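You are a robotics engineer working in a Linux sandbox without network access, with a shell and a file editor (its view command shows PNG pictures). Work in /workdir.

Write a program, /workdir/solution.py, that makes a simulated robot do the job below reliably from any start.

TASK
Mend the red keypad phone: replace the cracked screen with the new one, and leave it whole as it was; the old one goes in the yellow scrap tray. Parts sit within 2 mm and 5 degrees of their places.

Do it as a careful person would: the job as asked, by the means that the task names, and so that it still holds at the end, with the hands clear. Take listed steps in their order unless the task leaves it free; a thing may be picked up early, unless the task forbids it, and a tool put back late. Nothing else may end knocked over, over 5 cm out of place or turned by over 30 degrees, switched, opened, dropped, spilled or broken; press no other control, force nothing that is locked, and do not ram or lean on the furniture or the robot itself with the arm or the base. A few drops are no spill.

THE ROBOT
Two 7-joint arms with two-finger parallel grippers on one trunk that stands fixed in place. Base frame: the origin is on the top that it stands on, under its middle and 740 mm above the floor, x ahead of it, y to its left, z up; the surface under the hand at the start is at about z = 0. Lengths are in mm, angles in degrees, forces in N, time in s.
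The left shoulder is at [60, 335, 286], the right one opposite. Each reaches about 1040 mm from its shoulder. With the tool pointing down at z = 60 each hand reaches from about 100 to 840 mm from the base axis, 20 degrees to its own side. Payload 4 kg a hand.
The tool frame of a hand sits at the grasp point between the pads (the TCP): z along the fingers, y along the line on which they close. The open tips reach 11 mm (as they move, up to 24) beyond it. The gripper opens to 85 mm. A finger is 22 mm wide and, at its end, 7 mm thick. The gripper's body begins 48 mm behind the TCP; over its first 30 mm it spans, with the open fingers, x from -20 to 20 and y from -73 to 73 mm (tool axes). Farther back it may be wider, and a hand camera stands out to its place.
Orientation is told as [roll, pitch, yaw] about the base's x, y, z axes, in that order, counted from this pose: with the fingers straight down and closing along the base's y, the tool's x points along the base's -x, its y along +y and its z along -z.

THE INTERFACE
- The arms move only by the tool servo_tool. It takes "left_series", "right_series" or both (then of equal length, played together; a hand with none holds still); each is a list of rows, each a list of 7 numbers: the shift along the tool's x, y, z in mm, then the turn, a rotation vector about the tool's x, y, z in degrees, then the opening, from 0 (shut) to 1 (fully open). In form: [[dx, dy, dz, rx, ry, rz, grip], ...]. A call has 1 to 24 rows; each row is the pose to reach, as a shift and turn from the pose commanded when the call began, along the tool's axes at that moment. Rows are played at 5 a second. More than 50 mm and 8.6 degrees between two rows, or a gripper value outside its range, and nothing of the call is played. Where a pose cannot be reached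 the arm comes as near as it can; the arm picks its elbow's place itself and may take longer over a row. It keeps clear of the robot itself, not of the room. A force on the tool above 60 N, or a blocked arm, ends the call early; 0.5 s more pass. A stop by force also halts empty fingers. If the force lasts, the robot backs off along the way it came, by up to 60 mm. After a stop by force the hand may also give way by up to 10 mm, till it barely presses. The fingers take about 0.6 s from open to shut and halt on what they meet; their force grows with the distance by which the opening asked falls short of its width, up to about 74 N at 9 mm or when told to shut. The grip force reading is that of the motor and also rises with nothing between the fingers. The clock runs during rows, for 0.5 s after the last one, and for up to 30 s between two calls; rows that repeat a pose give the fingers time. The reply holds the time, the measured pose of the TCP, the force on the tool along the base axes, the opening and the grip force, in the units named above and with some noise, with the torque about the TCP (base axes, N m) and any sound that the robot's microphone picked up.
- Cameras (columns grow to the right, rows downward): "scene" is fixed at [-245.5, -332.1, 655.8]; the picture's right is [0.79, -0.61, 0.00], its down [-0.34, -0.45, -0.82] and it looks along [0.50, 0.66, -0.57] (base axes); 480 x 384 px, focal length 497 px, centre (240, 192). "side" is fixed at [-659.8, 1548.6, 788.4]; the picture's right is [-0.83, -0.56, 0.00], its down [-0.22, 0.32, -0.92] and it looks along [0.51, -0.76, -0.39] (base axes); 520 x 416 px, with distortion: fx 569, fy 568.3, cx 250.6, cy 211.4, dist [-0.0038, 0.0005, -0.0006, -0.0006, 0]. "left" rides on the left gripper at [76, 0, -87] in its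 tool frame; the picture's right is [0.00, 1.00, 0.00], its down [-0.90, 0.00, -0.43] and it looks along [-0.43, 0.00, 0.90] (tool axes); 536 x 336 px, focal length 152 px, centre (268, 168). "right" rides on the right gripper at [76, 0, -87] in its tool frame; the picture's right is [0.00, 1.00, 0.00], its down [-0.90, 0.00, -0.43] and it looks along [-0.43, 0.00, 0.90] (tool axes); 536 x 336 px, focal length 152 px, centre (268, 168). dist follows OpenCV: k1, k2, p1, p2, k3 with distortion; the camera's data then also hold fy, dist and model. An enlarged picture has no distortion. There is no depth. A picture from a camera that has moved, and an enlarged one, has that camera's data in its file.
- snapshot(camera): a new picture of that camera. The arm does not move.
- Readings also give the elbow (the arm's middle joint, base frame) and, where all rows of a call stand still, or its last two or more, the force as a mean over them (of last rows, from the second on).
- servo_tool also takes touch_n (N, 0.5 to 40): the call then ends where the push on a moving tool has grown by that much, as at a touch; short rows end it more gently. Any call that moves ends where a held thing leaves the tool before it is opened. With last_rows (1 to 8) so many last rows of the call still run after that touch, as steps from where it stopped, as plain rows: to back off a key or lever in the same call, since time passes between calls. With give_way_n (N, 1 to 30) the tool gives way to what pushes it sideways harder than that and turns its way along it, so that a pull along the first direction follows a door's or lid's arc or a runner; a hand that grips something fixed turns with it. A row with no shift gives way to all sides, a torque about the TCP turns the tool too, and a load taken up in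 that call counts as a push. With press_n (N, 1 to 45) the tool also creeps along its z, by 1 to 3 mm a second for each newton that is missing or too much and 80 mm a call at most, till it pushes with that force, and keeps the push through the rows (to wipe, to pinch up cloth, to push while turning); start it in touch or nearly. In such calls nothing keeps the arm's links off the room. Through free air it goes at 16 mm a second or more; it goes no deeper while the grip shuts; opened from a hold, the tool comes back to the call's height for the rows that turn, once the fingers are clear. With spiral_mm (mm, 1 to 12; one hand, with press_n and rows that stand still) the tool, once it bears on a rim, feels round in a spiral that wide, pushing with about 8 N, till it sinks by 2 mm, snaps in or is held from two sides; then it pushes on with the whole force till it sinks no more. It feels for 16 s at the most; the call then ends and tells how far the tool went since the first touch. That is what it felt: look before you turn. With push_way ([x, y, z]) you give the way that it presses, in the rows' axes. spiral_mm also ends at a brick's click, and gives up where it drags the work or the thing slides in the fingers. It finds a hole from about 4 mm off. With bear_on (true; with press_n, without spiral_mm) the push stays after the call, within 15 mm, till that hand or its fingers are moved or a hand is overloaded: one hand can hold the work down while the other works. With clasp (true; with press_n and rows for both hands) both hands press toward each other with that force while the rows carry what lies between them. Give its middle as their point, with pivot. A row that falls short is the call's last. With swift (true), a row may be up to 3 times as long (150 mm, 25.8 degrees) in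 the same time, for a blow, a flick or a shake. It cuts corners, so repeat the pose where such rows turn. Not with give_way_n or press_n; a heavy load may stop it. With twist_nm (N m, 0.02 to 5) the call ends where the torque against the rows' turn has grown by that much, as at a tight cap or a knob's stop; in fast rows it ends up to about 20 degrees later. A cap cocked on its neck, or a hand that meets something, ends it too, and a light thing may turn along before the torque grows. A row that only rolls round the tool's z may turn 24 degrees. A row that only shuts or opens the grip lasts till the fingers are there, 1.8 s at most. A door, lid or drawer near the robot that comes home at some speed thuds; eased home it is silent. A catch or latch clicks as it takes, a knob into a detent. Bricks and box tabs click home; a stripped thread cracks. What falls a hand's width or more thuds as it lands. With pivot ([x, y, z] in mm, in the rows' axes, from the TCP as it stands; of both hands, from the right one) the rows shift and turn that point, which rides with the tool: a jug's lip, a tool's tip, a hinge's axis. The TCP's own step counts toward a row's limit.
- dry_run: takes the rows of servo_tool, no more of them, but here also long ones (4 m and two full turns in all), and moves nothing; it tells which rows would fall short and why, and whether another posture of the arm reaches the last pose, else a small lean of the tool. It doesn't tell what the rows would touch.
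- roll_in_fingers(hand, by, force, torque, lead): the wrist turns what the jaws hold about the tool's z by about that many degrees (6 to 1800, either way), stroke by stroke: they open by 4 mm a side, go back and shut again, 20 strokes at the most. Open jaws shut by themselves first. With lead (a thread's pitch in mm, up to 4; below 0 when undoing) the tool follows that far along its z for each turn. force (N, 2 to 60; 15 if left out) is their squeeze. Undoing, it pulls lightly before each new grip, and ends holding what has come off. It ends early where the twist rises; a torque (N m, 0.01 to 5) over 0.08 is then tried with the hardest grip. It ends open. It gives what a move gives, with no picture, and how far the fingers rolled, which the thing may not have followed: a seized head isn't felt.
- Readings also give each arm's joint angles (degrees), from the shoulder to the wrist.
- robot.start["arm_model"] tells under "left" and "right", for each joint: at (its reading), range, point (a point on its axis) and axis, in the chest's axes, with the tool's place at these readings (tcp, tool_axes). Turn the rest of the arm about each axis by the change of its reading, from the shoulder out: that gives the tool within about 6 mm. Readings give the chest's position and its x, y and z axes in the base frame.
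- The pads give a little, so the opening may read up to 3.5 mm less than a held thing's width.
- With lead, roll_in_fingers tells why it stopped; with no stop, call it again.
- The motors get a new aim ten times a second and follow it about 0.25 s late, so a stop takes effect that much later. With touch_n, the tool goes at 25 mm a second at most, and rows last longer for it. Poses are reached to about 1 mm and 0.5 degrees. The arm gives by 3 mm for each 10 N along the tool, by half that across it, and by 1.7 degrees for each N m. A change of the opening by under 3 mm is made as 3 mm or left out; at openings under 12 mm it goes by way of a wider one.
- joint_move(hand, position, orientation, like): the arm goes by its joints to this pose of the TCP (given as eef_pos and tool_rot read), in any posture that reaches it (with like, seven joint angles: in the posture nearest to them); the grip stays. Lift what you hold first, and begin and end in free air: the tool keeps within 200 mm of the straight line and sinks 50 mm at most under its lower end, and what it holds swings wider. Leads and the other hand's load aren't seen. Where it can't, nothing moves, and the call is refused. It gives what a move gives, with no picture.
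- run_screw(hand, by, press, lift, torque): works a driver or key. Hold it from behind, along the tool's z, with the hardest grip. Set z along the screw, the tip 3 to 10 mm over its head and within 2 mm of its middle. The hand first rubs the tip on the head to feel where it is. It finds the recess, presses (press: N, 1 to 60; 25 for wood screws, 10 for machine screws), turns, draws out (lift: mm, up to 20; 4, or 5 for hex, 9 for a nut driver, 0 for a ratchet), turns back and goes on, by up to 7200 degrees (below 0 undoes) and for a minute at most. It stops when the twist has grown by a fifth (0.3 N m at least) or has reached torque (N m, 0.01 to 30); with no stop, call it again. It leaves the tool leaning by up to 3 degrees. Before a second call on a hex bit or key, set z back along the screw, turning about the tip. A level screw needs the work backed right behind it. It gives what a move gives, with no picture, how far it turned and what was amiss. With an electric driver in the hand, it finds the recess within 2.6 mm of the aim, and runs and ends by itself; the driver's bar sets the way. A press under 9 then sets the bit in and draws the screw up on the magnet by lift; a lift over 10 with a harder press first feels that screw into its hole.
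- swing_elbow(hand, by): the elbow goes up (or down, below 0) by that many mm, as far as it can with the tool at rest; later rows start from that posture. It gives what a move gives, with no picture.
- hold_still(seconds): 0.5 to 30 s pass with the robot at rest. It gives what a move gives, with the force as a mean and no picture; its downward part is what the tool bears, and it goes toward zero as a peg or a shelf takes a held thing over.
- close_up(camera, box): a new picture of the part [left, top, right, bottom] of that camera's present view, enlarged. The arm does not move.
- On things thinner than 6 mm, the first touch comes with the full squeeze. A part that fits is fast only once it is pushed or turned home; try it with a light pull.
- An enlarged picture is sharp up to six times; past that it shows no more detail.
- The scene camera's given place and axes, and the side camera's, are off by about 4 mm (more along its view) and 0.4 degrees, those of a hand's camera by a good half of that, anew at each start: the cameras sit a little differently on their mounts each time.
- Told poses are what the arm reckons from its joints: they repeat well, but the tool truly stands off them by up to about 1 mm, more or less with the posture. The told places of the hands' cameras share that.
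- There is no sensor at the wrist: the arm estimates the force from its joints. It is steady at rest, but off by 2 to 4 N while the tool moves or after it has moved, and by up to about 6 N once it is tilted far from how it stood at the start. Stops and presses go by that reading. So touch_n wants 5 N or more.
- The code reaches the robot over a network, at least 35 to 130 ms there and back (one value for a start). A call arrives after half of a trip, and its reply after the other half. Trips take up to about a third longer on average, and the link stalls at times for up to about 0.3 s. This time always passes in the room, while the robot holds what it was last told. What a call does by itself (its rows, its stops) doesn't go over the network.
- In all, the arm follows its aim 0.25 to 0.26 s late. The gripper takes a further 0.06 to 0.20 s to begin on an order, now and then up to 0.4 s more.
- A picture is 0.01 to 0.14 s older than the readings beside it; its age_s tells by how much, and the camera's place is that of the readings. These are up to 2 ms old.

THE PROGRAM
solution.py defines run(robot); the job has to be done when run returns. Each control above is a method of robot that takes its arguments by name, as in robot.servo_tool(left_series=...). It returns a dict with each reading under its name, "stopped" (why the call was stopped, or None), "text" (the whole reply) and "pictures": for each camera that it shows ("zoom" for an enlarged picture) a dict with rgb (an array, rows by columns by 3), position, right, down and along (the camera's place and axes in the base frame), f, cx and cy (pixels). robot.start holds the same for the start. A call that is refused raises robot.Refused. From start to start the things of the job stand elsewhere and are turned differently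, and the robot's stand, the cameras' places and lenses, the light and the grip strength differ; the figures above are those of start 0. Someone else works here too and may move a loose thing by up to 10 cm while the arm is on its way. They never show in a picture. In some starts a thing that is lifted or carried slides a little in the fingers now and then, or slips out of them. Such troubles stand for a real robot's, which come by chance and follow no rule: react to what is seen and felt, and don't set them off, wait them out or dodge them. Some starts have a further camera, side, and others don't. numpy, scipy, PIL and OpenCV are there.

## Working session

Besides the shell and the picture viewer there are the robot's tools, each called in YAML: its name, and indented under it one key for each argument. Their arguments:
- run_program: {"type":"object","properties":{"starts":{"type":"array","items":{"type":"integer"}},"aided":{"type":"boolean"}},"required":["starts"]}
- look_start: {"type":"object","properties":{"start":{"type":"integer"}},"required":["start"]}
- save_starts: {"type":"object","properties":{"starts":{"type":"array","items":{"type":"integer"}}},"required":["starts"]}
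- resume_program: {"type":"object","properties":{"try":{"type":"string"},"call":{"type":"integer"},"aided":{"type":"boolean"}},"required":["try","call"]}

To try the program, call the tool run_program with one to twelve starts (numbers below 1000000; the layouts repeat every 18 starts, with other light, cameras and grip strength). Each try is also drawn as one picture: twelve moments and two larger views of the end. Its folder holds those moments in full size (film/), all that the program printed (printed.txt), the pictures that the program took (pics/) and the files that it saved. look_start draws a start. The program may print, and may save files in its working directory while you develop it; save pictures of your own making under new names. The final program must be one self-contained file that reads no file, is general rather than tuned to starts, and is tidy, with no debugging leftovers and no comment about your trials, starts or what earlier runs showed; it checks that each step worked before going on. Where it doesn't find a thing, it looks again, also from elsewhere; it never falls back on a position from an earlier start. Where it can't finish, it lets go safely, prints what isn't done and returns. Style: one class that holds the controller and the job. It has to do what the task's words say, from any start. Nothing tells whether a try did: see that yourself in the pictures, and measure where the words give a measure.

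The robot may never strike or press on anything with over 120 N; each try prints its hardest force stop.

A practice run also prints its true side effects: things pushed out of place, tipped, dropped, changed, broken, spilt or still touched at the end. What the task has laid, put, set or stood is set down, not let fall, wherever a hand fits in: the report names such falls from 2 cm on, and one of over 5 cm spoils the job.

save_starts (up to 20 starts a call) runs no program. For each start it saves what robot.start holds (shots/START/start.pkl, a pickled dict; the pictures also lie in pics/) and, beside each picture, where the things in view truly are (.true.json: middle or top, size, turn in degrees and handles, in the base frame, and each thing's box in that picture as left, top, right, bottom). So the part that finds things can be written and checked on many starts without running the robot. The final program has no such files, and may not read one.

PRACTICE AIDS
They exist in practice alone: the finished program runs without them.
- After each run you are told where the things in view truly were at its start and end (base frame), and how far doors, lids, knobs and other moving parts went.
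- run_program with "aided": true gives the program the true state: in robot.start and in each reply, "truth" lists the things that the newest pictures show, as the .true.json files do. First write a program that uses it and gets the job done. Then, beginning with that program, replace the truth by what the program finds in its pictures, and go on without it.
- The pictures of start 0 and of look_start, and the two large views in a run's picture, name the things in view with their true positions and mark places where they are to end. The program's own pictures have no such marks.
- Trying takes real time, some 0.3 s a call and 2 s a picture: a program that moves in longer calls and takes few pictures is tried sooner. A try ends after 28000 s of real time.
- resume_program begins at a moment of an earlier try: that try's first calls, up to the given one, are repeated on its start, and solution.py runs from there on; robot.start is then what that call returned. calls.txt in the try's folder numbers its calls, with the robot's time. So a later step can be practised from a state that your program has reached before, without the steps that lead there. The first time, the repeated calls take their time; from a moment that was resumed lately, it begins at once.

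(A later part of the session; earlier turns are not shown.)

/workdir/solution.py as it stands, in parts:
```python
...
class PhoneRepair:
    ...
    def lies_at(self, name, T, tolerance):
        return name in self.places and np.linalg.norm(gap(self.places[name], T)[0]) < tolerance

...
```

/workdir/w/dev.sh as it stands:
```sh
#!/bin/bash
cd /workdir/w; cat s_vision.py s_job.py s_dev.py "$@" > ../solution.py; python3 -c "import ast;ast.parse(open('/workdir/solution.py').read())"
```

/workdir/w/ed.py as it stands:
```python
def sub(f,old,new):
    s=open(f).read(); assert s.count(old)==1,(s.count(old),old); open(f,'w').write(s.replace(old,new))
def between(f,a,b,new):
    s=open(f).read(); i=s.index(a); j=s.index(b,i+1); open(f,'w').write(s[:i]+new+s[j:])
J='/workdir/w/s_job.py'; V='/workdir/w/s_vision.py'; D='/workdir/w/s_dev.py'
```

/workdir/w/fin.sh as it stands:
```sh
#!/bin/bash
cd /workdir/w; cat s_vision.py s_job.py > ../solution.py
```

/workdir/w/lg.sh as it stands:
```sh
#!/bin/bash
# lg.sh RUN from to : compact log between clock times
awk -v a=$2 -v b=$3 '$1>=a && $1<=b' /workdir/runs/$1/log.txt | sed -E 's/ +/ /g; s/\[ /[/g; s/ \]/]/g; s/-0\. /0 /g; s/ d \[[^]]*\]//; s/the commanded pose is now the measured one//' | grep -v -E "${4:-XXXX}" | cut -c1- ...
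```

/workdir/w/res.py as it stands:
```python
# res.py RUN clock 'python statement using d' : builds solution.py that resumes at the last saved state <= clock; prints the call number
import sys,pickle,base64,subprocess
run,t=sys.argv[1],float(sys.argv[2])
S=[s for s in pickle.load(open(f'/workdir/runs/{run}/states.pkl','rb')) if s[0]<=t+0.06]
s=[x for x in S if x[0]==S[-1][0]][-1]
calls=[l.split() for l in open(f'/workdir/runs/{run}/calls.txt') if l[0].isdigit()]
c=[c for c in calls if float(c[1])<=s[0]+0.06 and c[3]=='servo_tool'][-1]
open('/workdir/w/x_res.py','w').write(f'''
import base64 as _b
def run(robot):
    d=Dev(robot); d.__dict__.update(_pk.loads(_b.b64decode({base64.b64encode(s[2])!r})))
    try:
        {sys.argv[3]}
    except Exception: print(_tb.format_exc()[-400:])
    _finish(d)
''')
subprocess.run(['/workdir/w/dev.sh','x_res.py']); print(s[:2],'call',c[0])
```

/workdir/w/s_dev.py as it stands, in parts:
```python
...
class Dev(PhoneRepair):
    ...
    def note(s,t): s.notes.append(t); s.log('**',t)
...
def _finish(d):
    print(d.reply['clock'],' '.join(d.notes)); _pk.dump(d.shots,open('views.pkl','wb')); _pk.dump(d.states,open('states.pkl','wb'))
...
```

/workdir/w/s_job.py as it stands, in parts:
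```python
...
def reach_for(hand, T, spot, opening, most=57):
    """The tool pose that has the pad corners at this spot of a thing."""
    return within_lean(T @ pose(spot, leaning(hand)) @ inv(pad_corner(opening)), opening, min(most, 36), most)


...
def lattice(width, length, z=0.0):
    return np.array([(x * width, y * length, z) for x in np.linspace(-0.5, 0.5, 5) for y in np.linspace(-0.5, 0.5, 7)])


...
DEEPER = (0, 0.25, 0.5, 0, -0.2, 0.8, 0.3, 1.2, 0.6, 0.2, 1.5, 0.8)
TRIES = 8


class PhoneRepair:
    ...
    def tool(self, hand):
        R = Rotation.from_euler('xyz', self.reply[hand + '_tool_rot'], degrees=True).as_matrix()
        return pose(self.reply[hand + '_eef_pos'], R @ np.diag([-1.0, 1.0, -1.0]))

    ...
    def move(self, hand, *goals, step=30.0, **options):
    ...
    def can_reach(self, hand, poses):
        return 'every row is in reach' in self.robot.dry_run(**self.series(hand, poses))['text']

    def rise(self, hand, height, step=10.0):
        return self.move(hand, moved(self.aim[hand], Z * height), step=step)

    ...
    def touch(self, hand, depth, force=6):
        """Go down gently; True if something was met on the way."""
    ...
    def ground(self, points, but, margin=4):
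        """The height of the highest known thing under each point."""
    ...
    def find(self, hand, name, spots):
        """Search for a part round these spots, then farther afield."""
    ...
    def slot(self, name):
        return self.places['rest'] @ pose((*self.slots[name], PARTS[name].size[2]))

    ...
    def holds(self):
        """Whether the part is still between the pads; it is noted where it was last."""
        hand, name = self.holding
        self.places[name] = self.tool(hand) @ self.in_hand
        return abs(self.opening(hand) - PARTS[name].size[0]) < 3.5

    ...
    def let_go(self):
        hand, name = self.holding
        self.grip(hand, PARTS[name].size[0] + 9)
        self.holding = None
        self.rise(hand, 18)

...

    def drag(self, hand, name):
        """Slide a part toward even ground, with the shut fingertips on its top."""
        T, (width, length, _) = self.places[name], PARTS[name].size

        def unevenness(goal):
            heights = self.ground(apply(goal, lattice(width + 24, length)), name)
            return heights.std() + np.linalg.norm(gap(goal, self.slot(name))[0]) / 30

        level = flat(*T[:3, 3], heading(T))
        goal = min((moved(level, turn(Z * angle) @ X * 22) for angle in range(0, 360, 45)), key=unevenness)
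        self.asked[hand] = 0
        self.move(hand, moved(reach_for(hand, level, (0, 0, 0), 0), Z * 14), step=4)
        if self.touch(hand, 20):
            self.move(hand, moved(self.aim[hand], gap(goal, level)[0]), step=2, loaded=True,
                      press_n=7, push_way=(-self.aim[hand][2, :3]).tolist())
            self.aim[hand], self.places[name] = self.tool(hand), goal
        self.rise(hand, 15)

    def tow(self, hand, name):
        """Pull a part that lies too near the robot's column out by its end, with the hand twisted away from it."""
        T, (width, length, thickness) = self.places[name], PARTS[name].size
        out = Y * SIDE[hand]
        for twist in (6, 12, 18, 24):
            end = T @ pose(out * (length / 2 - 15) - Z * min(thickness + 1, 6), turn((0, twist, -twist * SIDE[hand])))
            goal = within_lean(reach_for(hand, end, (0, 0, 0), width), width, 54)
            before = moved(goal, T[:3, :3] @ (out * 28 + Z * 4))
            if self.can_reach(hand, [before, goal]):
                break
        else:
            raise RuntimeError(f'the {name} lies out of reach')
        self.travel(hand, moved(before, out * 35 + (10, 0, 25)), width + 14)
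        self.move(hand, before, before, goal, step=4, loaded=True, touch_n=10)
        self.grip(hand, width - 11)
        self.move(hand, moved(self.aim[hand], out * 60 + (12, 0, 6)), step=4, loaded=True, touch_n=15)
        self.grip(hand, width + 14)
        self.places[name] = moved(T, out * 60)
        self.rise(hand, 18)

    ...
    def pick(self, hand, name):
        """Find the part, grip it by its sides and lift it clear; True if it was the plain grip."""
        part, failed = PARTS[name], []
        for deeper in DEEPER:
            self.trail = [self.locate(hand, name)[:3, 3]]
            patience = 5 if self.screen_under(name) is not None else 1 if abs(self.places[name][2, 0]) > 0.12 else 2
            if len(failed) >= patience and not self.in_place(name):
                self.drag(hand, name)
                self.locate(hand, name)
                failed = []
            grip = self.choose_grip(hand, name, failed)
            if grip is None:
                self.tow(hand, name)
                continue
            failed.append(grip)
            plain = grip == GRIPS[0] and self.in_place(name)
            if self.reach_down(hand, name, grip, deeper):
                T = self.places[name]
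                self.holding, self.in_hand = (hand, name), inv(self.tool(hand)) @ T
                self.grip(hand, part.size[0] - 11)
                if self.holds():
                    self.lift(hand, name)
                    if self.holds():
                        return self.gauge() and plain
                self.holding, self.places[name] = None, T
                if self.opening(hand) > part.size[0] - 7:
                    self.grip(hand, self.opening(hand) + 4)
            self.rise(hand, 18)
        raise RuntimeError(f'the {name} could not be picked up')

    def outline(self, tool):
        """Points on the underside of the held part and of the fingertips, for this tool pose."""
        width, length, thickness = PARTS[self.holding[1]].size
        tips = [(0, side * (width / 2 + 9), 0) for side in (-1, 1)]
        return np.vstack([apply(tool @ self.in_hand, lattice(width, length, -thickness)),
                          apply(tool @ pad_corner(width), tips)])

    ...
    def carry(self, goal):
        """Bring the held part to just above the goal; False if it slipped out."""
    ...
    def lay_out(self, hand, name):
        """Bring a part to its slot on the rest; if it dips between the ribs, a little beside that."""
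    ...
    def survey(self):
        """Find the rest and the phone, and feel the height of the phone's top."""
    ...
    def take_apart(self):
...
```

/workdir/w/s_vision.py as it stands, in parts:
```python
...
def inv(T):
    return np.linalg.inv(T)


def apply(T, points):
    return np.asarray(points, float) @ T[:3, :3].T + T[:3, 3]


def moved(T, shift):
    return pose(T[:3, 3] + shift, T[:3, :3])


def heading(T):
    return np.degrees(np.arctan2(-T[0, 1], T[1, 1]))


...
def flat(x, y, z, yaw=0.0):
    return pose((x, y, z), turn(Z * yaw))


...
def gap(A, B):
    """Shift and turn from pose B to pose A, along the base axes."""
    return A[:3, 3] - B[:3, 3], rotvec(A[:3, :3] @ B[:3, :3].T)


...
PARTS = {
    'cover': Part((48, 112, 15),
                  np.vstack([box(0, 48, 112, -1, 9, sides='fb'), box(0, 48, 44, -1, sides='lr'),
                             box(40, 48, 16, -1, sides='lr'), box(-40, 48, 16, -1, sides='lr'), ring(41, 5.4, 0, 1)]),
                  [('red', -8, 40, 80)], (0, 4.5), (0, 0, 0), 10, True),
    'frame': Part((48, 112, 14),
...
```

```bash
cd /workdir/w; cp s_job.py s_job_067.py; python3 - <<'E'
from ed import *
between(J,"    def drag(","    def tow(",'''    def shove(self, hand, name):
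        """Push a part toward even ground, with the shut fingertips behind its edge."""
        T, (width, length, thickness) = self.places[name], PARTS[name].size
        level, pushes = flat(*T[:3, 3], heading(T)), []
        for way in (X, -X, Y, -Y):
            edge, shift = apply(T, -way * (width / 2, length / 2, 0)), level[:3, :3] @ way
            path = np.linspace(edge - 16 * shift, edge + SHOVE * shift, 12)
            height = max(edge[2] - min(thickness, 4), self.ground(path, name).max()) + 0.6
            goal = moved(level, SHOVE * shift)
            cost = self.ground(apply(goal, lattice(width + 24, length)), name).std()
            cost += np.linalg.norm(gap(goal, self.slot(name))[0]) / 30
            if height < edge[2] - 0.7:
                start = reach_for(hand, flat(*(edge - 10 * shift)[:2], height, heading(T)), (0, 0, 0), 0)
                pushes.append((cost, start, moved(start, (SHOVE + 5) * shift), goal))
        for _, start, end, goal in sorted(pushes, key=lambda push: push[0]):
            if self.can_reach(hand, [moved(start, Z * 16), start, end]):
                self.asked[hand] = 0
                self.move(hand, moved(start, Z * 16), moved(start, Z * 16), moved(start, Z * 8), step=6)
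                if not self.touch(hand, 8):
                    self.move(hand, end, step=3, loaded=True, touch_n=9)
                    self.places[name] = goal
                self.rise(hand, 15)
                return

''')
sub(J,"self.drag(hand, name)","self.shove(hand, name)")
sub(J,"TRIES = 8\n","SHOVE = 26\nTRIES = 8\n")
s=open(D).read().replace('drag','shove'); open(D,'w').write(s)
E
python3 res.py 066_start18 254.8 "d.lay_out('left','new screen')"
```

```text
(254.8, ('drag', 'left', 'new screen')) call 202
```

resume_program:
  try: "066_start18"
  call: 202
  aided: true

```text
start 18: the program ran to its end; ended at 286 s after 30 calls; force stops 0; side effects: none; picture: runs/068_start18/film.png
truly, at the start (base frame, mm): new screen middle [214.0, 168.0, 13.0], turned -98.0 degrees; red faceplate middle [175.0, 340.0, 19.0], turned -90.0 degrees; inner frame middle [175.0, 340.0, 24.0], turned -90.0 degrees; red battery cover middle [175.0, 340.0, 24.0], turned -90.0 degrees; yellow scrap tray top [80.0, 155.0, 4.0], turned -90.0 degrees; keypad phone leaflet middle [441.0, 221.0, 133.0], turned -83.0 degrees; ribbed rest middle [155.0, 540.0, 6.0], turned -90.0 degrees; screen rest middle [209.0, 169.0, 6.0], turned -98.0 degrees; yellow scrap tray middle [80.0, 155.0, 13.0], turned -90.0 degrees
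truly, at the end (base frame, mm): key mat middle [175.0, 315.0, 19.0], turned -90.0 degrees; new screen middle [186.0, 493.0, 13.0], turned -90.0 degrees; backing plate middle [186.0, 593.0, 12.0], turned -90.0 degrees; keypad battery middle [118.0, 533.0, 23.0], turned -90.0 degrees; red faceplate middle [175.0, 340.0, 19.0], turned -90.0 degrees; keypad board middle [251.0, 563.0, 12.0], turned -90.0 degrees; inner frame middle [118.0, 552.0, 18.0], turned -90.0 degrees; red battery cover middle [51.0, 558.0, 19.0], turned -90.0 degrees; cracked screen middle [186.0, 540.0, 13.0], turned -90.0 degrees; yellow scrap tray top [80.0, 155.0, 4.0], turned -90.0 degrees; ribbed rest middle [155.0, 540.0, 6.0], turned -90.0 degrees; screen rest middle [209.0, 169.0, 6.0], turned -98.0 degrees; keypad phone leaflet middle [441.0, 221.0, 133.0], turned -83.0 degrees; yellow scrap tray middle [80.0, 155.0, 13.0], turned -90.0 degrees
286.1 r- shove g(0.18, 57)
```

```bash
cd /workdir/w; cat > x_awk.py <<'E'

import zlib as _z
def run(robot):
    d=Dev(robot); rng=np.random.default_rng(_z.crc32(robot.start['pictures']['left']['rgb'].tobytes())+SEED)
    try:
        d.survey(); d.take_apart(); d.notes=[]
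        for k in range(8):
            name=rng.choice(['plate','cracked screen','board','cover','plate','cracked screen']); name=str(name)
            d.pick('left',name)
            zone=rng.integers(4)
            x,y=[(rng.uniform(192,228),rng.uniform(370,440)),(rng.uniform(150,170),rng.uniform(400,460)),(rng.uniform(165,210),rng.uniform(430,480)),(rng.uniform(165,215),rng.uniform(490,590))][zone]
            if name in('board','cover') and zone==3: y=rng.uniform(440,490)
            yaw=rng.uniform(-22,22); T=flat(x,y,30,yaw)
            if not d.carry(flat(x,y,30,0)): d.lay_out('left',name); continue
            T[2,3]=d.places[name][2,3]; tool=T@inv(d.in_hand); P=d.outline(tool); tool[2,3]+=max(0,d.ground(P,name).max()+4-P[:,2].min())
            d.move('left',moved(d.aim['left'],Z*(tool[2,3]-d.aim['left'][2,3])),tool,step=8); d.holds()
            d.note('|%s@%.0f %.0f,%.0f,%.0f:'%(name[:3],d.reply['clock'],x,y,yaw)); d.trail=[]; d.let_go(); d.find('left',name,[T[:3,3]])
            d.lay_out('left',name)
    except Exception as e: print(repr(e)[-300:])
    d.notes=[n for n in d.notes if n!='F']; _finish(d)
SEED=0
E
./dev.sh x_awk.py
```

```text
(no output)
```

run_program:
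  starts: [18,19,20,22,23,24,25,27]
  aided: true

```text
start 18: the program ran to its end; ended at 446 s after 353 calls; force stops 0; side effects: none; picture: runs/069_start18/film.png
truly, at the start (base frame, mm): new screen middle [214.0, 168.0, 13.0], turned -98.0 degrees; red faceplate middle [175.0, 340.0, 19.0], turned -90.0 degrees; inner frame middle [175.0, 340.0, 24.0], turned -90.0 degrees; red battery cover middle [175.0, 340.0, 24.0], turned -90.0 degrees; yellow scrap tray top [80.0, 155.0, 4.0], turned -90.0 degrees; keypad phone leaflet middle [441.0, 221.0, 133.0], turned -83.0 degrees; ribbed rest middle [155.0, 540.0, 6.0], turned -90.0 degrees; screen rest middle [209.0, 169.0, 6.0], turned -98.0 degrees; yellow scrap tray middle [80.0, 155.0, 13.0], turned -90.0 degrees
truly, at the end (base frame, mm): key mat middle [175.0, 315.0, 19.0], turned -90.0 degrees; new screen middle [214.0, 168.0, 13.0], turned -98.0 degrees; red faceplate middle [175.0, 340.0, 19.0], turned -90.0 degrees; keypad board middle [252.0, 563.0, 12.0], turned -90.0 degrees; inner frame middle [117.0, 552.0, 18.0], turned -90.0 degrees; red battery cover middle [51.0, 556.0, 19.0], turned -90.0 degrees; cracked screen middle [185.0, 541.0, 13.0], turned -90.0 degrees; yellow scrap tray top [80.0, 155.0, 4.0], turned -90.0 degrees; ribbed rest middle [155.0, 540.0, 6.0], turned -90.0 degrees; keypad phone leaflet middle [441.0, 221.0, 133.0], turned -83.0 degrees; screen rest middle [209.0, 169.0, 6.0], turned -98.0 degrees; yellow scrap tray middle [80.0, 155.0, 13.0], turned -90.0 degrees
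445.4 |boa@159 164,415,-5: |boa@194 165,486,-17: g(-0.34, 57) |cov@232 224,435,3: |cov@271 222,411,18: g(0.18, 57) |pla@312 151,428,-9: |cra@344 157,446,-18: !reach g(0, 38) |cra@396 154,457,15: g(-0.18, 57) |cra@426 177,544,0:

start 19: the program ran to its end; ended at 449 s after 344 calls; force stops 0; side effects: none; picture: runs/069_start19/film.png
truly, at the start (base frame, mm): new screen middle [310.0, 284.0, 13.0], turned -96.0 degrees; red faceplate middle [175.0, 340.0, 19.0], turned -90.0 degrees; inner frame middle [175.0, 340.0, 24.0], turned -90.0 degrees; red battery cover middle [175.0, 340.0, 24.0], turned -90.0 degrees; yellow scrap tray top [80.0, 155.0, 4.0], turned -90.0 degrees; keypad phone leaflet middle [486.0, 246.0, 133.0], turned -83.0 degrees; screen rest middle [305.0, 284.0, 6.0], turned -96.0 degrees; ribbed rest middle [155.0, 540.0, 6.0], turned -90.0 degrees; yellow scrap tray middle [80.0, 155.0, 13.0], turned -90.0 degrees
truly, at the end (base frame, mm): key mat middle [175.0, 315.0, 19.0], turned -90.0 degrees; new screen middle [310.0, 284.0, 13.0], turned -96.0 degrees; backing plate middle [185.0, 592.0, 12.0], turned -90.0 degrees; red faceplate middle [175.0, 340.0, 19.0], turned -90.0 degrees; keypad board middle [251.0, 563.0, 12.0], turned -90.0 degrees; inner frame middle [116.0, 551.0, 18.0], turned -90.0 degrees; red battery cover middle [51.0, 555.0, 19.0], turned -90.0 degrees; yellow scrap tray top [80.0, 155.0, 4.0], turned -90.0 degrees; ribbed rest middle [154.0, 540.0, 6.0], turned -90.0 degrees; keypad phone leaflet middle [486.0, 246.0, 133.0], turned -83.0 degrees; screen rest middle [305.0, 284.0, 6.0], turned -96.0 degrees; yellow scrap tray middle [80.0, 155.0, 13.0], turned -90.0 degrees
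449.0 |boa@159 199,485,-15: g(-0.34, 57) |boa@195 164,456,5: g(-0.18, 57) |cov@236 195,399,7: |boa@281 163,409,18: |boa@319 151,427,4: |cra@357 222,433,-1: |cra@392 200,555,7: |pla@423 173,587,-17: g(0.34, 57)

start 20: the program ran to its end; ended at 420 s after 350 calls; force stops 0; side effects: none; picture: runs/069_start20/film.png
truly, at the start (base frame, mm): new screen middle [213.0, 168.0, 13.0], turned -90.0 degrees; red faceplate middle [175.0, 340.0, 19.0], turned -90.0 degrees; inner frame middle [175.0, 340.0, 24.0], turned -90.0 degrees; red battery cover middle [175.0, 340.0, 24.0], turned -90.0 degrees; yellow scrap tray top [80.0, 155.0, 4.0], turned -90.0 degrees; keypad phone leaflet middle [472.0, 265.0, 133.0], turned -95.0 degrees; screen rest middle [208.0, 168.0, 6.0], turned -90.0 degrees; ribbed rest middle [155.0, 540.0, 6.0], turned -90.0 degrees; yellow scrap tray middle [80.0, 155.0, 13.0], turned -90.0 degrees
truly, at the end (base frame, mm): key mat middle [175.0, 315.0, 19.0], turned -90.0 degrees; new screen middle [213.0, 168.0, 13.0], turned -90.0 degrees; backing plate middle [187.0, 592.0, 12.0], turned -90.0 degrees; red faceplate middle [175.0, 340.0, 19.0], turned -90.0 degrees; keypad board middle [251.0, 562.0, 12.0], turned -90.0 degrees; inner frame middle [117.0, 550.0, 18.0], turned -90.0 degrees; red battery cover middle [50.0, 553.0, 19.0], turned -90.0 degrees; cracked screen middle [186.0, 540.0, 13.0], turned -90.0 degrees; yellow scrap tray top [80.0, 155.0, 4.0], turned -90.0 degrees; ribbed rest middle [154.0, 539.0, 6.0], turned -90.0 degrees; keypad phone leaflet middle [472.0, 265.0, 133.0], turned -95.0 degrees; screen rest middle [208.0, 168.0, 6.0], turned -90.0 degrees; yellow scrap tray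 middle [80.0, 155.0, 13.0], turned -90.0 degrees
420.3 |pla@156 161,457,22: g(-0.18, 57) |cra@191 184,466,-4: g(-0.18, 57) |boa@224 221,429,-22: |cra@260 175,589,19: g(-0.34, 24) |cra@292 206,575,15: g(0.18, 57) |cra@325 219,379,18: g(0.34, 57) |cra@364 192,442,12: |pla@397 168,446,-15: g(0, 38)

start 22: the program ran to its end; ended at 465 s after 381 calls; force stops 0; side effects: none; picture: runs/069_start22/film.png
truly, at the start (base frame, mm): new screen middle [213.0, 136.0, 13.0], turned -84.0 degrees; red faceplate middle [175.0, 340.0, 19.0], turned -90.0 degrees; inner frame middle [175.0, 340.0, 24.0], turned -90.0 degrees; red battery cover middle [175.0, 340.0, 24.0], turned -90.0 degrees; keypad phone leaflet middle [453.0, 222.0, 133.0], turned -90.0 degrees; ribbed rest middle [155.0, 540.0, 6.0], turned -90.0 degrees; screen rest middle [208.0, 135.0, 6.0], turned -84.0 degrees
truly, at the end (base frame, mm): key mat middle [175.0, 315.0, 19.0], turned -90.0 degrees; new screen middle [213.0, 136.0, 13.0], turned -84.0 degrees; backing plate middle [186.0, 592.0, 12.0], turned -90.0 degrees; keypad battery middle [118.0, 532.0, 23.0], turned -90.0 degrees; red faceplate middle [175.0, 340.0, 19.0], turned -90.0 degrees; keypad board middle [252.0, 562.0, 12.0], turned -91.0 degrees; inner frame middle [118.0, 551.0, 18.0], turned -90.0 degrees; red battery cover middle [52.0, 556.0, 19.0], turned -90.0 degrees; cracked screen middle [186.0, 539.0, 13.0], turned -90.0 degrees; yellow scrap tray top [80.0, 155.0, 4.0], turned -90.0 degrees; ribbed rest middle [155.0, 540.0, 6.0], turned -90.0 degrees; keypad phone leaflet middle [453.0, 222.0, 133.0], turned -90.0 degrees; screen rest middle [208.0, 135.0, 6.0], turned -84.0 degrees
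464.4 |boa@176 211,439,4: |cra@211 151,434,15: |cov@251 174,447,21: |pla@288 170,445,2: |cra@324 177,472,1: g(-0.18, 57) |cra@357 206,522,16: g(0.18, 57) |boa@393 192,486,-21: g(0.18, 57) c- |pla@443 150,446,6:

start 23: the program ran to its end; ended at 441 s after 343 calls; force stops 0; side effects: none; picture: runs/069_start23/film.png
truly, at the start (base frame, mm): new screen middle [267.0, 202.0, 13.0], turned -111.0 degrees; red faceplate middle [175.0, 340.0, 19.0], turned -90.0 degrees; inner frame middle [175.0, 340.0, 24.0], turned -90.0 degrees; red battery cover middle [175.0, 340.0, 24.0], turned -90.0 degrees; yellow scrap tray top [80.0, 155.0, 4.0], turned -90.0 degrees; screen rest middle [262.0, 204.0, 6.0], turned -111.0 degrees; keypad phone leaflet middle [461.0, 362.0, 133.0], turned -100.0 degrees; yellow scrap tray middle [80.0, 155.0, 13.0], turned -90.0 degrees; ribbed rest middle [155.0, 540.0, 6.0], turned -90.0 degrees
truly, at the end (base frame, mm): key mat middle [175.0, 315.0, 19.0], turned -90.0 degrees; new screen middle [267.0, 202.0, 13.0], turned -111.0 degrees; backing plate middle [187.0, 592.0, 12.0], turned -90.0 degrees; keypad battery middle [122.0, 530.0, 23.0], turned -90.0 degrees; red faceplate middle [175.0, 340.0, 19.0], turned -90.0 degrees; keypad board middle [256.0, 560.0, 12.0], turned -90.0 degrees; inner frame middle [122.0, 550.0, 18.0], turned -90.0 degrees; red battery cover middle [53.0, 556.0, 19.0], turned -90.0 degrees; cracked screen middle [187.0, 541.0, 13.0], turned -90.0 degrees; yellow scrap tray top [80.0, 155.0, 4.0], turned -90.0 degrees; ribbed rest middle [159.0, 538.0, 6.0], turned -90.0 degrees; screen rest middle [262.0, 204.0, 6.0], turned -111.0 degrees; keypad phone leaflet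 middle [461.0, 362.0, 133.0], turned -100.0 degrees; yellow scrap tray middle [80.0, 155.0, 13.0], turned -90.0 degrees
441.0 |pla@160 192,421,0: |pla@196 196,400,12: |pla@229 192,472,13: g(0.34, 57) |pla@267 158,401,16: |pla@300 184,579,-16: |cra@333 152,426,-6: g(-0.18, 57) |cov@375 213,426,-21: |pla@416 177,443,-21: g(0, 38)

start 24: the program ran to its end; ended at 489 s after 379 calls; force stops 0; side effects: none; picture: runs/069_start24/film.png
truly, at the start (base frame, mm): new screen middle [254.0, 165.0, 13.0], turned -61.0 degrees; red faceplate middle [175.0, 340.0, 19.0], turned -90.0 degrees; inner frame middle [175.0, 340.0, 24.0], turned -90.0 degrees; red battery cover middle [175.0, 340.0, 24.0], turned -90.0 degrees; yellow scrap tray top [80.0, 155.0, 4.0], turned -90.0 degrees; keypad phone leaflet middle [492.0, 263.0, 133.0], turned -90.0 degrees; screen rest middle [249.0, 163.0, 6.0], turned -61.0 degrees; yellow scrap tray middle [80.0, 155.0, 13.0], turned -90.0 degrees; ribbed rest middle [155.0, 540.0, 6.0], turned -90.0 degrees
truly, at the end (base frame, mm): key mat middle [175.0, 315.0, 19.0], turned -90.0 degrees; new screen middle [254.0, 165.0, 13.0], turned -61.0 degrees; red faceplate middle [175.0, 340.0, 19.0], turned -90.0 degrees; keypad board middle [251.0, 562.0, 12.0], turned -89.0 degrees; inner frame middle [118.0, 551.0, 18.0], turned -90.0 degrees; red battery cover middle [52.0, 555.0, 19.0], turned -90.0 degrees; cracked screen middle [186.0, 540.0, 13.0], turned -89.0 degrees; yellow scrap tray top [80.0, 155.0, 4.0], turned -90.0 degrees; ribbed rest middle [155.0, 540.0, 6.0], turned -90.0 degrees; keypad phone leaflet middle [492.0, 263.0, 133.0], turned -90.0 degrees; screen rest middle [249.0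, 163.0, 6.0], turned -61.0 degrees; yellow scrap tray middle [80.0, 155.0, 13.0], turned -90.0 degrees
489.1 |cra@169 195,402,15: |cra@202 228,382,2: g(0.34, 57) shove shove |boa@276 169,438,20: |cov@314 167,454,15: |cov@352 187,456,0: |boa@392 198,465,-20: g(-0.18, 57) |pla@429 194,442,18: g(-0.18, 57) |cra@465 203,431,-12:

start 25: the program ran to its end; ended at 640 s after 539 calls; force stops 0; side effects: none; picture: runs/069_start25/film.png
truly, at the start (base frame, mm): new screen middle [282.0, 146.0, 13.0], turned -70.0 degrees; red faceplate middle [175.0, 340.0, 19.0], turned -90.0 degrees; inner frame middle [175.0, 340.0, 24.0], turned -90.0 degrees; red battery cover middle [175.0, 340.0, 24.0], turned -90.0 degrees; yellow scrap tray top [80.0, 155.0, 4.0], turned -90.0 degrees; keypad phone leaflet middle [467.0, 283.0, 133.0], turned -86.0 degrees; screen rest middle [277.0, 144.0, 6.0], turned -70.0 degrees; ribbed rest middle [155.0, 540.0, 6.0], turned -90.0 degrees
truly, at the end (base frame, mm): key mat middle [175.0, 315.0, 19.0], turned -90.0 degrees; new screen middle [282.0, 146.0, 13.0], turned -70.0 degrees; backing plate middle [185.0, 593.0, 12.0], turned -90.0 degrees; keypad battery middle [118.0, 532.0, 23.0], turned -90.0 degrees; red faceplate middle [175.0, 340.0, 19.0], turned -90.0 degrees; keypad board middle [251.0, 562.0, 12.0], turned -90.0 degrees; inner frame middle [118.0, 551.0, 18.0], turned -90.0 degrees; red battery cover middle [51.0, 554.0, 19.0], turned -90.0 degrees; cracked screen middle [185.0, 541.0, 13.0], turned -90.0 degrees; yellow scrap tray top [80.0, 155.0, 4.0], turned -90.0 degrees; ribbed rest middle [155.0, 540.0, 6.0], turned -90.0 degrees; keypad phone leaflet middle [467.0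, 283.0, 133.0], turned -86.0 degrees; screen rest middle [277.0, 144.0, 6.0], turned -70.0 degrees; yellow scrap tray middle [80.0, 155.0, 13.0], turned -90.0 degrees
640.1 !the held thing left th g(0.18, 57) |cra@172 198,511,-9: |pla@204 196,459,16: g(0.18, 57) |pla@245 208,414,13: shove r- shove r- shove shove g(0.18, 57) shove shove g(0.18, 57) g(0.34, 57) |cov@437 212,485,1: |cra@473 184,515,10: |cov@505 171,468,3: |boa@544 164,431,-12: g(0.18, 57) !the held thing left th shove |cra@619 174,567,-8: g(0.34, 24)

start 27: the program ran to its end; ended at 451 s after 351 calls; force stops 0; side effects: none; picture: runs/069_start27/film.png
truly, at the start (base frame, mm): new screen middle [238.0, 177.0, 13.0], turned -84.0 degrees; red faceplate middle [175.0, 340.0, 19.0], turned -90.0 degrees; inner frame middle [175.0, 340.0, 24.0], turned -90.0 degrees; red battery cover middle [175.0, 340.0, 24.0], turned -90.0 degrees; yellow scrap tray top [80.0, 155.0, 4.0], turned -90.0 degrees; keypad phone leaflet middle [488.0, 276.0, 133.0], turned -98.0 degrees; screen rest middle [233.0, 176.0, 6.0], turned -84.0 degrees; ribbed rest middle [155.0, 540.0, 6.0], turned -90.0 degrees; yellow scrap tray middle [80.0, 155.0, 13.0], turned -90.0 degrees
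truly, at the end (base frame, mm): key mat middle [175.0, 315.0, 19.0], turned -90.0 degrees; new screen middle [238.0, 177.0, 13.0], turned -84.0 degrees; backing plate middle [187.0, 593.0, 12.0], turned -90.0 degrees; red faceplate middle [175.0, 340.0, 19.0], turned -90.0 degrees; keypad board middle [252.0, 563.0, 12.0], turned -90.0 degrees; inner frame middle [118.0, 552.0, 18.0], turned -90.0 degrees; red battery cover middle [53.0, 556.0, 19.0], turned -90.0 degrees; cracked screen middle [187.0, 540.0, 13.0], turned -90.0 degrees; yellow scrap tray top [80.0, 155.0, 4.0], turned -90.0 degrees; ribbed rest middle [155.0, 540.0, 6.0], turned -90.0 degrees; keypad phone leaflet middle [488.0, 276.0, 133.0], turned -98.0 degrees; screen rest middle [233.0, 176.0, 6.0], turned -84.0 degrees; yellow scrap tray middle [80.0, 155.0, 13.0], turned -90.0 degrees
451.2 |pla@162 206,445,-11: g(-0.18, 57) |pla@196 172,509,12: g(-0.34, 24) |cov@238 175,483,19: |cov@284 192,457,-11: |cra@321 171,476,17: |cra@356 187,467,-2: |cra@388 199,412,5: |pla@427 154,427,-10:
```

```bash
cd /workdir/w; ./lg.sh 069_start25 245 425 'choose_grip left|reach_down left|> find|< found|settle|None' | sed -E 's/free [0-9.]+ dz [-0-9.]+ //; s/ w [0-9.]+$//; s/measure #[0-9]+ //' | cut -c1-110 | head -60
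```

```text
 248.3 > lay_out left plate
 248.3 > pick left plate
 252.6 plate [219.07 424.62 8.09] r[-2.34 20.44 22.54] true [219.0, 423.0, 6.0] 23.0 20
 252.6 < choose_grip (0, 57)
 256.3 touch 7.8 True [0.4 0.5 -3.3] [0.05 -0.05 0.07]
 256.3 < reach_down True
 259.7 plate [219.09 424.09 7.07] r[-4.98 21.1 22.79] true [219.0, 423.0, 6.0] 23.0 20
 259.7 > shove left plate
 263.9 touch 8.0 False [0.2 0.2 -7.8] [0. 0. 0.]
 275.4 plate [219.73 424.32 6.85] r[-4.49 19.46 22.98] true [219.0, 424.0, 6.0] 23.0 19
 275.4 < choose_grip (0, 57)
 278.7 touch 8.9 True [0.8 0.4 -3.2] [0.05 -0.05 -0.03]
 278.7 < reach_down False
 280.5 plate [219.46 424.64 6.95] r[-3.84 19.49 22.93] true [219.0, 424.0, 6.0] 23.0 19
 280.5 > shove left plate
 284.9 touch 8.0 False [0. 0. -7.9] [0. 0. 0.]
 296.3 plate [220.18 424.63 6.75] r[-4.03 19.56 22.87] true [220.0, 424.0, 6.0] 23.0 18
 296.3 < choose_grip (0, 57)
 299.7 touch 9.5 True [-0.1 0.2 -3.] [0.05 -0.05 0.07]
 299.7 < reach_down False
 301.4 plate [220.17 424.92 6.52] r[-3.9 18.34 22.95] true [220.0, 424.0, 6.0] 23.0 18
 301.4 > shove left plate
 305.9 touch 8.0 False [0.1 0.1 -8.] [0. 0. 0.]
 317.7 plate [222.38 425.42 6.04] r[-3.91 16.95 22.66] true [222.0, 425.0, 5.0] 23.0 16
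 317.7 < choose_grip (0, 57)
 322.6 touch 8.1 True [0.5 0. -3.3] [0. 0. 0.]
 322.6 < reach_down True
 326.0 plate [223.33 426.45 9.15] r[0.83 16.58 22.04] true [222.0, 425.0, 5.0] 23.0 16
 326.0 > shove left plate
 330.6 touch 8.0 False [-0.3 -0.2 -7.7] [-0.02 0.06 0.02]
 341.8 plate [223.2 426.3 9.15] r[1.12 17.23 21.82] true [222.0, 425.0, 5.0] 23.0 16
 341.8 < choose_grip (0.18, 57)
 347.0 touch 8.2 True [0. 0.4 -6.5] [-0.02 -0.3 0.]
 347.0 < reach_down True
 350.4 plate [221.81 424.79 6.2] r[-4.28 17.06 23.46] true [221.0, 424.0, 6.0] 24.0 17
 350.4 > shove left plate
 355.0 touch 8.0 False [0.3 -0.2 -7.5] [-0.03 0.06 -0.08]
 366.3 plate [224.13 425.6 5.73] r[-3.21 15.63 23.08] true [224.0, 425.0, 5.0] 23.0 15
 366.3 < choose_grip (0, 57)
 370.6 touch 9.4 True [0.8 0.4 -3.2] [-0.03 -0.12 -0.03]
 370.6 < reach_down True
 373.9 plate [224.31 426.3 8.98] r[1.12 15.49 22.59] true [223.0, 424.0, 5.0] 23.0 15
 373.9 > shove left plate
 378.5 touch 8.0 False [0.1 0.3 -8.4] [0.12 -0.02 0.08]
 390.3 plate [224.26 426.05 8.97] r[0.88 16.25 22.55] true [223.0, 424.0, 5.0] 23.0 15
 390.3 < choose_grip (0.18, 57)
 395.5 touch 8.4 True [0.6 0.3 -7.1] [0.2 0.07 0.07]
 395.5 < reach_down True
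 406.1 plate [212.91 418.55 7.43] r[0. 0 38.65] true [213.0, 417.0, 7.0] 39.0 0
 406.1 < choose_grip (0.34, 57)
 410.5 touch 10.2 True [0.2 0.4 -5.7] [-0.04 0.05 -0.08]
 410.5 < reach_down True
 413.0 plate [213.22 419.04 16.14] r[0 0 38.99] true [213.0, 418.0, 14.0] 39.0 0
 413.0 < pick False
 413.0 > carry [186.22 593.22 12.43] r[0. 0. 0.]
 417.3 < carry True
 417.3 > put_down 10.831571863204786
 420.5 touch 19.5 True [-1.1 0.6 -12.4] [-0.1 0.19 0.07]
 423.4 plate [185.71 593.85 12.44] r[0 0 0.03] true [185.0, 593.0, 12.0] 0.0 0
 423.4 > pick left cover
```

```bash
cd /workdir/w; python3 - <<'E'
from ed import *
sub(J,"height = max(edge[2] - min(thickness, 4), self.ground(path, name).max()) + 0.6","height = max(edge[2] - 4, self.ground(path, name).max() + 0.6)")
sub(J,"""        T, (width, length, thickness) = self.places[name], PARTS[name].size
        level, pushes""","""        T, (width, length, _) = self.places[name], PARTS[name].size
        level, pushes""")
sub(J,"SHOVE = 26\n","# How far a part is pushed where the fingers can't get beside it.\nSHOVE = 26\n")
E
python3 res.py 069_start25 259.7 "d.lay_out('left','plate')"
```

```text
(259.7, ('shove', 'left', 'plate')) call 212
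```

resume_program:
  try: "069_start25"
  call: 212
  aided: true

```text
start 25: the program ran to its end; ended at 471 s after 187 calls; force stops 0; side effects: none; picture: runs/070_start25/film.png
truly, at the start (base frame, mm): new screen middle [282.0, 146.0, 13.0], turned -70.0 degrees; red faceplate middle [175.0, 340.0, 19.0], turned -90.0 degrees; inner frame middle [175.0, 340.0, 24.0], turned -90.0 degrees; red battery cover middle [175.0, 340.0, 24.0], turned -90.0 degrees; yellow scrap tray top [80.0, 155.0, 4.0], turned -90.0 degrees; keypad phone leaflet middle [467.0, 283.0, 133.0], turned -86.0 degrees; screen rest middle [277.0, 144.0, 6.0], turned -70.0 degrees; ribbed rest middle [155.0, 540.0, 6.0], turned -90.0 degrees
truly, at the end (base frame, mm): key mat middle [175.0, 315.0, 19.0], turned -90.0 degrees; new screen middle [282.0, 146.0, 13.0], turned -70.0 degrees; backing plate middle [227.0, 440.0, 1.0], turned -58.0 degrees; red faceplate middle [175.0, 340.0, 19.0], turned -90.0 degrees; keypad board middle [253.0, 564.0, 12.0], turned -89.0 degrees; inner frame middle [118.0, 552.0, 18.0], turned -89.0 degrees; red battery cover middle [51.0, 556.0, 19.0], turned -89.0 degrees; yellow scrap tray top [80.0, 155.0, 4.0], turned -90.0 degrees; ribbed rest middle [155.0, 541.0, 6.0], turned -90.0 degrees; keypad phone leaflet middle [467.0, 283.0, 133.0], turned -86.0 degrees; screen rest middle [277.0, 144.0, 6.0], turned -70.0 degrees; yellow scrap tray middle [80.0, 155.0, 13.0], turned -90.0 degrees
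~~~~~~~~~~~~~~~~~~~~^^^^^^^^^^
  File "solution.py", line 955, in lay_out
    self.pick(hand, name)
    ~~~~~~~~~^^^^^^^^^^^^
  File "solution.py", line 1285, in g
    try: r=getattr(PhoneRepair,m)(s,*a,**k)
           ~~~~~~~~~~~~~~~~~~~~~~^^^^^^^^^^
  File "solution.py", line 896, in pick
    raise RuntimeError(f'the {name} could not be picked up')
RuntimeError: the plate could not be picked up

471.4 shove F shove F shove F g(0.18, 57) shove F g(0.34, 24) g(0.34, 24) shove F g(0.18, 24) g(0.18, 24) shove F g(0, 38) r- g(0, 38) r- shove F g(0, 38) g(0.18, 24) !the held thing left th
```

```bash
cd /workdir/w; ./lg.sh 070_start25 245 475 'choose_grip left|reach_down|> find|< found|settle|None' | sed -E 's/free [0-9.]+ dz [-0-9.]+ //; s/ w [0-9.]+$//; s/measure #[0-9]+ //' | cut -c1-110 | head -48
```

```text
 259.7 > lay_out left plate
 259.7 > pick left plate
 260.5 plate [219.29 424.51 7.9] r[-3.22 20.65 22.51] true [219.0, 423.0, 6.0] 23.0 20
 260.5 < choose_grip (0, 57)
 264.9 touch 7.8 True [0.5 0.3 -2.7] [0.05 -0.05 -0.03]
 268.4 plate [219.31 424.65 7.91] r[-2.71 21.05 22.28] true [219.0, 423.0, 6.0] 23.0 20
 268.4 > shove left plate
 272.7 touch 8.0 False [0.2 0. -7.8] [-0.02 0.06 -0.08]
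 283.7 plate [223.1 426.03 6.33] r[-2.03 16.13 21.75] true [223.0, 425.0, 5.0] 22.0 16
 283.7 < choose_grip (0, 57)
 287.4 touch 8.3 True [0.6 0.3 -3.6] [0.04 -0.05 0.07]
 290.8 plate [223.48 426.49 8.66] r[0.73 16.31 21.37] true [222.0, 425.0, 5.0] 22.0 16
 290.8 > shove left plate
 295.5 touch 8.0 False [0. 0.4 -8.3] [0.02 -0.06 -0.02]
 306.5 plate [228.36 427.34 8.16] r[2.23 13.51 18.55] true [227.0, 426.0, 5.0] 19.0 13
 306.5 < choose_grip (0, 57)
 311.0 touch 8.8 True [0.6 -0.4 -7.] [-0.09 -0.23 0.04]
 314.4 plate [223.18 423.64 6.12] r[-3.57 16.94 20.86] true [223.0, 423.0, 5.0] 21.0 16
 315.6 plate [223.86 424.71 9.11] r[1. 16.47 20.22] true [223.0, 423.0, 5.0] 21.0 16
 315.6 > shove left plate
 320.2 touch 8.0 False [-0.3 0.2 -7.8] [0 0 -0.1]
 331.2 plate [226.41 425.44 8.55] r[1.74 14.74 19.84] true [225.0, 424.0, 5.0] 21.0 15
 331.2 < choose_grip (0.18, 57)
 335.6 touch 7.8 False [0.5 0.2 -6.9] [0. 0. 0.]
 339.0 plate [223.11 423.69 5.92] r[-6.23 16.48 31.72] true [223.0, 423.0, 5.0] 32.0 17
 340.1 plate [223.01 423.92 6.28] r[-4.61 16.03 31.49] true [223.0, 423.0, 5.0] 32.0 17
 340.1 > shove left plate
 344.8 touch 8.0 False [0.4 0.3 -7.8] [0.08 0.05 -0.1]
 357.2 plate [233.53 430.4 1.6] r[0 0 29.46] true [234.0, 429.0, 1.0] 30.0 0
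 357.2 < choose_grip (0.34, 24)
 363.0 touch 8.2 True [0.3 0.6 -2.5] [0. 0. 0.]
 366.5 plate [233.5 430.14 1.6] r[0 0 29.56] true [233.0, 429.0, 1.0] 30.0 0
 366.5 < choose_grip (0.34, 24)
 371.0 touch 9.4 True [0.3 0.7 -2.7] [0.09 0.05 -0.]
 374.4 plate [233.73 430.09 1.6] r[0 0 29.26] true [233.0, 429.0, 1.0] 30.0 0
 374.4 > shove left plate
 379.1 touch 8.0 False [0.2 0.6 -8.1] [-0.03 0.06 0.02]
 391.4 plate [228.09 439.59 1.6] r[0 0 28.42] true [228.0, 439.0, 1.0] 29.0 0
 392.7 plate [228.3 439.57 1.6] r[0. 0 28.43] true [228.0, 439.0, 1.0] 29.0 0
 392.7 < choose_grip (0.18, 24)
 397.6 touch 8.4 True [-0.1 0.4 -4.4] [-0.13 0.03 0.06]
 401.1 plate [229.2 439.21 1.6] r[0 0 28.87] true [229.0, 438.0, 1.0] 29.0 0
 401.1 < choose_grip (0.18, 24)
 405.8 touch 10.2 True [-0.8 0.8 -4.4] [-0.04 0.08 -0.04]
 409.3 plate [229.27 438.5 1.6] r[0 0 29.72] true [229.0, 437.0, 1.0] 30.0 0
 409.3 > shove left plate
 413.9 touch 8.0 False [-0.5 0.3 -7.8] [0 0 0.1]
 426.0 plate [227.66 440.22 1.6] r[0. 0 29.] true [228.0, 439.0, 1.0] 29.0 0
```

```bash
cd /workdir/w; ./fin.sh; cd ..; awk 'length>120{print FILENAME": "FNR}' solution.py; wc -l solution.py; python3 -m pyflakes solution.py 2>&1 | head; python3 - <<'E'
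import ast,re
src=open('/workdir/solution.py').read(); t=ast.parse(src)
names=[n.name for n in ast.walk(t) if isinstance(n,ast.FunctionDef)]+[x.id for n in t.body if isinstance(n,ast.Assign) for x in ast.walk(n.targets[0]) if isinstance(x,ast.Name)]
print('used once:',[n for n in names if len(re.findall(r'\b'+n+r'\b',src))<2])
for f in ast.walk(t):
    if isinstance(f,ast.FunctionDef):
        st={n.id for n in ast.walk(f) if isinstance(n,ast.Name) and isinstance(n.ctx,ast.Store)}|{a.arg for a in f.args.args}
        ld={n.id for n in ast.walk(f) if isinstance(n,ast.Name) and isinstance(n.ctx,ast.Load)}
        if st-ld-{'_','self'}: print(f.name,st-ld-{'_','self'})
print([n.name for n in t.body if isinstance(n,ast.ClassDef)], re.findall(r'open\(|truth|pickle|print\(',src))
E
grep -n "#" solution.py | cut -c1-150 | grep -v -- "----" ; diff <(cat w/final_v1.py) solution.py | grep '^>' | wc -l; sed -n '/def choose_grip/,/def rock/p' solution.py
```

```text
1226 solution.py
python3.13: No module named pyflakes
used once: ['__init__']
['PhoneRepair'] ['print(', 'print(']
92:# An edge point is (x, y, z, outward normal, sign); sign is +1 where it is brighter outside,
93:# -1 where it is darker outside and 0 where that depends on the background.
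112:# size: width, length, thickness; patches: (colour, y, width, length) areas on the top face;
113:# grip: y of the pad corners and their depth under the top; seat: its place from the cover's top;
114:# rim: how far above its seat it stands when it hangs on the guides; snaps: whether it clicks in.
145:# A view is a picture's dict, with the camera's place corrected and the hand's pose and opening added.
392:# Tool place, swivel and lean by which each hand comes from its start to its lookout over the bench.
436:# Where the parts are laid out, from the middle of the rest; the thin ones with their middles between two ribs.
439:# Points, from the phone, by which the hands pass the jig and the robot's own column.
441:# Where round its seat a part is tried, in turn, till it goes in.
443:# Ways to take a part: where along its length, and the hand's greatest lean. The first is the plain grip.
445:# How much deeper than usual the fingers reach at each attempt to pick a part up.
447:# How far a part is pushed where the fingers can't get beside it.
461:        self.phone = None       # pose of the cover's top on the whole phone
462:        self.places = {}        # last known poses of the parts and fixtures
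463:        self.trail = []         # where the part last picked up has been
464:        self.holding = None     # (hand, name) of the part in the fingers
465:        self.in_hand = None     # its pose in the tool frame
467:        self.pinch = 1.5        # depth of a grip that takes the plate and leaves the screen under it
468:        self.sounds = []        # what was heard during the present step
469:        self.blocks = 0         # how often an arm was blocked
141
    def choose_grip(self, hand, name, failed):
        """The grip that leaves the fingers most room, is plainest and has failed least; None if none is in reach."""
        hemmed_in = self.lies_at(name, self.seat(name), 2.5) or self.screen_under(name) is not None
        if hemmed_in or (self.in_place(name) and len(failed) < 2):
            return GRIPS[0]
        depth, thickness = PARTS[name].grip[1], PARTS[name].size[2]
        room = np.array([self.clearance(self.grip_pose(hand, name, grip, min(depth, thickness)), name)
                         for grip in GRIPS])
        costs = np.clip(min(room.max(), 0) - room, 0, 5)
        costs += [2 * abs(share) + (57 - lean) / 30 + self.on_rib(name, share) for share, lean in GRIPS]
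        costs += [0.3 * failed.count(grip) ** 2 for grip in GRIPS]
        for index in np.argsort(costs, kind='stable'):
            goal = self.grip_pose(hand, name, GRIPS[index], depth)
            if self.can_reach(hand, [moved(goal, Z * 12), goal]):
                return GRIPS[index]
        return None

    def screen_under(self, name):
        """The pose of the screen that the part lies on, or None."""
        for screen in ('cracked screen', 'new screen'):
            if name == 'plate' and self.lies_at(screen, self.places[name], 26):
                return self.places[screen]
        return None

    def reach_to_screen(self, hand, name, deeper):
        """Bring the open fingers down beside the plate, but not below the top of the screen under it."""
        T, screen, (width, _, thickness) = self.places[name], self.screen_under(name), PARTS[name].size
        if self.lies_at(name, moved(screen, Z * thickness), 1.5) and abs(wrap(heading(T) - heading(screen), 180)) < 3:
            level = self.places[name] = moved(T, Z * self.tap(hand, T))
        else:
            between_guides = apply(T, Y * np.clip(apply(inv(T), screen[:3, 3])[1], -16, 16))
            level = flat(*between_guides[:2], screen[2, 3] + thickness + 0.35, heading(T))
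        goal = reach_for(hand, level, (0, 0, -self.pinch - deeper / 2), width)
        self.asked[hand] = width + 9
        return self.move(hand, moved(goal, Z * 8)) and self.settle(hand, goal, 0.7, 0.12)

    def reach_down(self, hand, name, grip, deeper):
        """Bring the open fingers down beside the part; False if they didn't get there."""
        part = PARTS[name]
        if self.screen_under(name) is not None:
            return self.reach_to_screen(hand, name, deeper)
        depth = part.grip[1] + 2 * abs(deeper) + (0 if self.in_place(name) else 1.5 + part.size[2] / 6)
        goal, over = self.grip_pose(hand, name, grip, depth), depth + 2.5
        if not self.in_place(name):
            over = max(over + 1, 1 - self.clearance(goal, name))
        self.asked[hand] = part.size[0] + 9
        if grip != GRIPS[0]:
            self.move(hand, moved(goal, Z * max(over + 5, self.aim[hand][2, 3] - goal[2, 3])))
        if not self.settle(hand, moved(goal, Z * over), 0.45 if self.in_place(name) else 0.9):
            return False
        self.touch(hand, over)
        return self.tool(hand)[2, 3] < goal[2, 3] + depth + 1

    def shove(self, hand, name):
        """Push a part toward even ground, with the shut fingertips behind its edge."""
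        T, (width, length, _) = self.places[name], PARTS[name].size
        level, pushes = flat(*T[:3, 3], heading(T)), []
        for way in (X, -X, Y, -Y):
            edge, shift = apply(T, -way * (width / 2, length / 2, 0)), level[:3, :3] @ way
            path = np.linspace(edge - 16 * shift, edge + SHOVE * shift, 12)
            height = max(edge[2] - 4, self.ground(path, name).max() + 0.6)
            goal = moved(level, SHOVE * shift)
            cost = self.ground(apply(goal, lattice(width + 24, length)), name).std()
            cost += np.linalg.norm(gap(goal, self.slot(name))[0]) / 30
            if height < edge[2] - 0.7:
                start = reach_for(hand, flat(*(edge - 10 * shift)[:2], height, heading(T)), (0, 0, 0), 0)
                pushes.append((cost, start, moved(start, (SHOVE + 5) * shift), goal))
        for _, start, end, goal in sorted(pushes, key=lambda push: push[0]):
            if self.can_reach(hand, [moved(start, Z * 16), start, end]):
                self.asked[hand] = 0
                self.move(hand, moved(start, Z * 16), moved(start, Z * 16), moved(start, Z * 8), step=6)
                if not self.touch(hand, 8):
                    self.move(hand, end, step=3, loaded=True, touch_n=9)
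                    self.places[name] = goal
                self.rise(hand, 15)
                return

    def tow(self, hand, name):
        """Pull a part that lies too near the robot's column out by its end, with the hand twisted away from it."""
        T, (width, length, thickness) = self.places[name], PARTS[name].size
        out = Y * SIDE[hand]
        for twist in (6, 12, 18, 24):
            end = T @ pose(out * (length / 2 - 15) - Z * min(thickness + 1, 6), turn((0, twist, -twist * SIDE[hand])))
            goal = within_lean(reach_for(hand, end, (0, 0, 0), width), width, 54)
            before = moved(goal, T[:3, :3] @ (out * 28 + Z * 4))
            if self.can_reach(hand, [before, goal]):
                break
        else:
            raise RuntimeError(f'the {name} lies out of reach')
        self.travel(hand, moved(before, out * 35 + (10, 0, 25)), width + 14)
        self.move(hand, before, before, goal, step=4, loaded=True, touch_n=10)
        self.grip(hand, width - 11)
        self.move(hand, moved(self.aim[hand], out * 60 + (12, 0, 6)), step=4, loaded=True, touch_n=15)
        self.grip(hand, width + 14)
        self.places[name] = moved(T, out * 60)
        self.rise(hand, 18)

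    def rock(self, hand, name):
```

```bash
cd /workdir/w; python3 - <<'E'
from ed import *
sub(J,"""            if name == 'plate' and self.lies_at(screen, self.places[name], 26):
                return self.places[screen]
""","""            if name == 'plate' and screen in self.places:
                if (np.abs(apply(inv(self.places[screen]), self.places[name][:3, 3])) < (16, 26, 9)).all():
                    return self.places[screen]
""")
E
./fin.sh; cd ..; awk 'length>120' solution.py; python3 -c "import solution"; rm -rf __pycache__; cp solution.py w/final_v2.py
```

```text
(no output)
```

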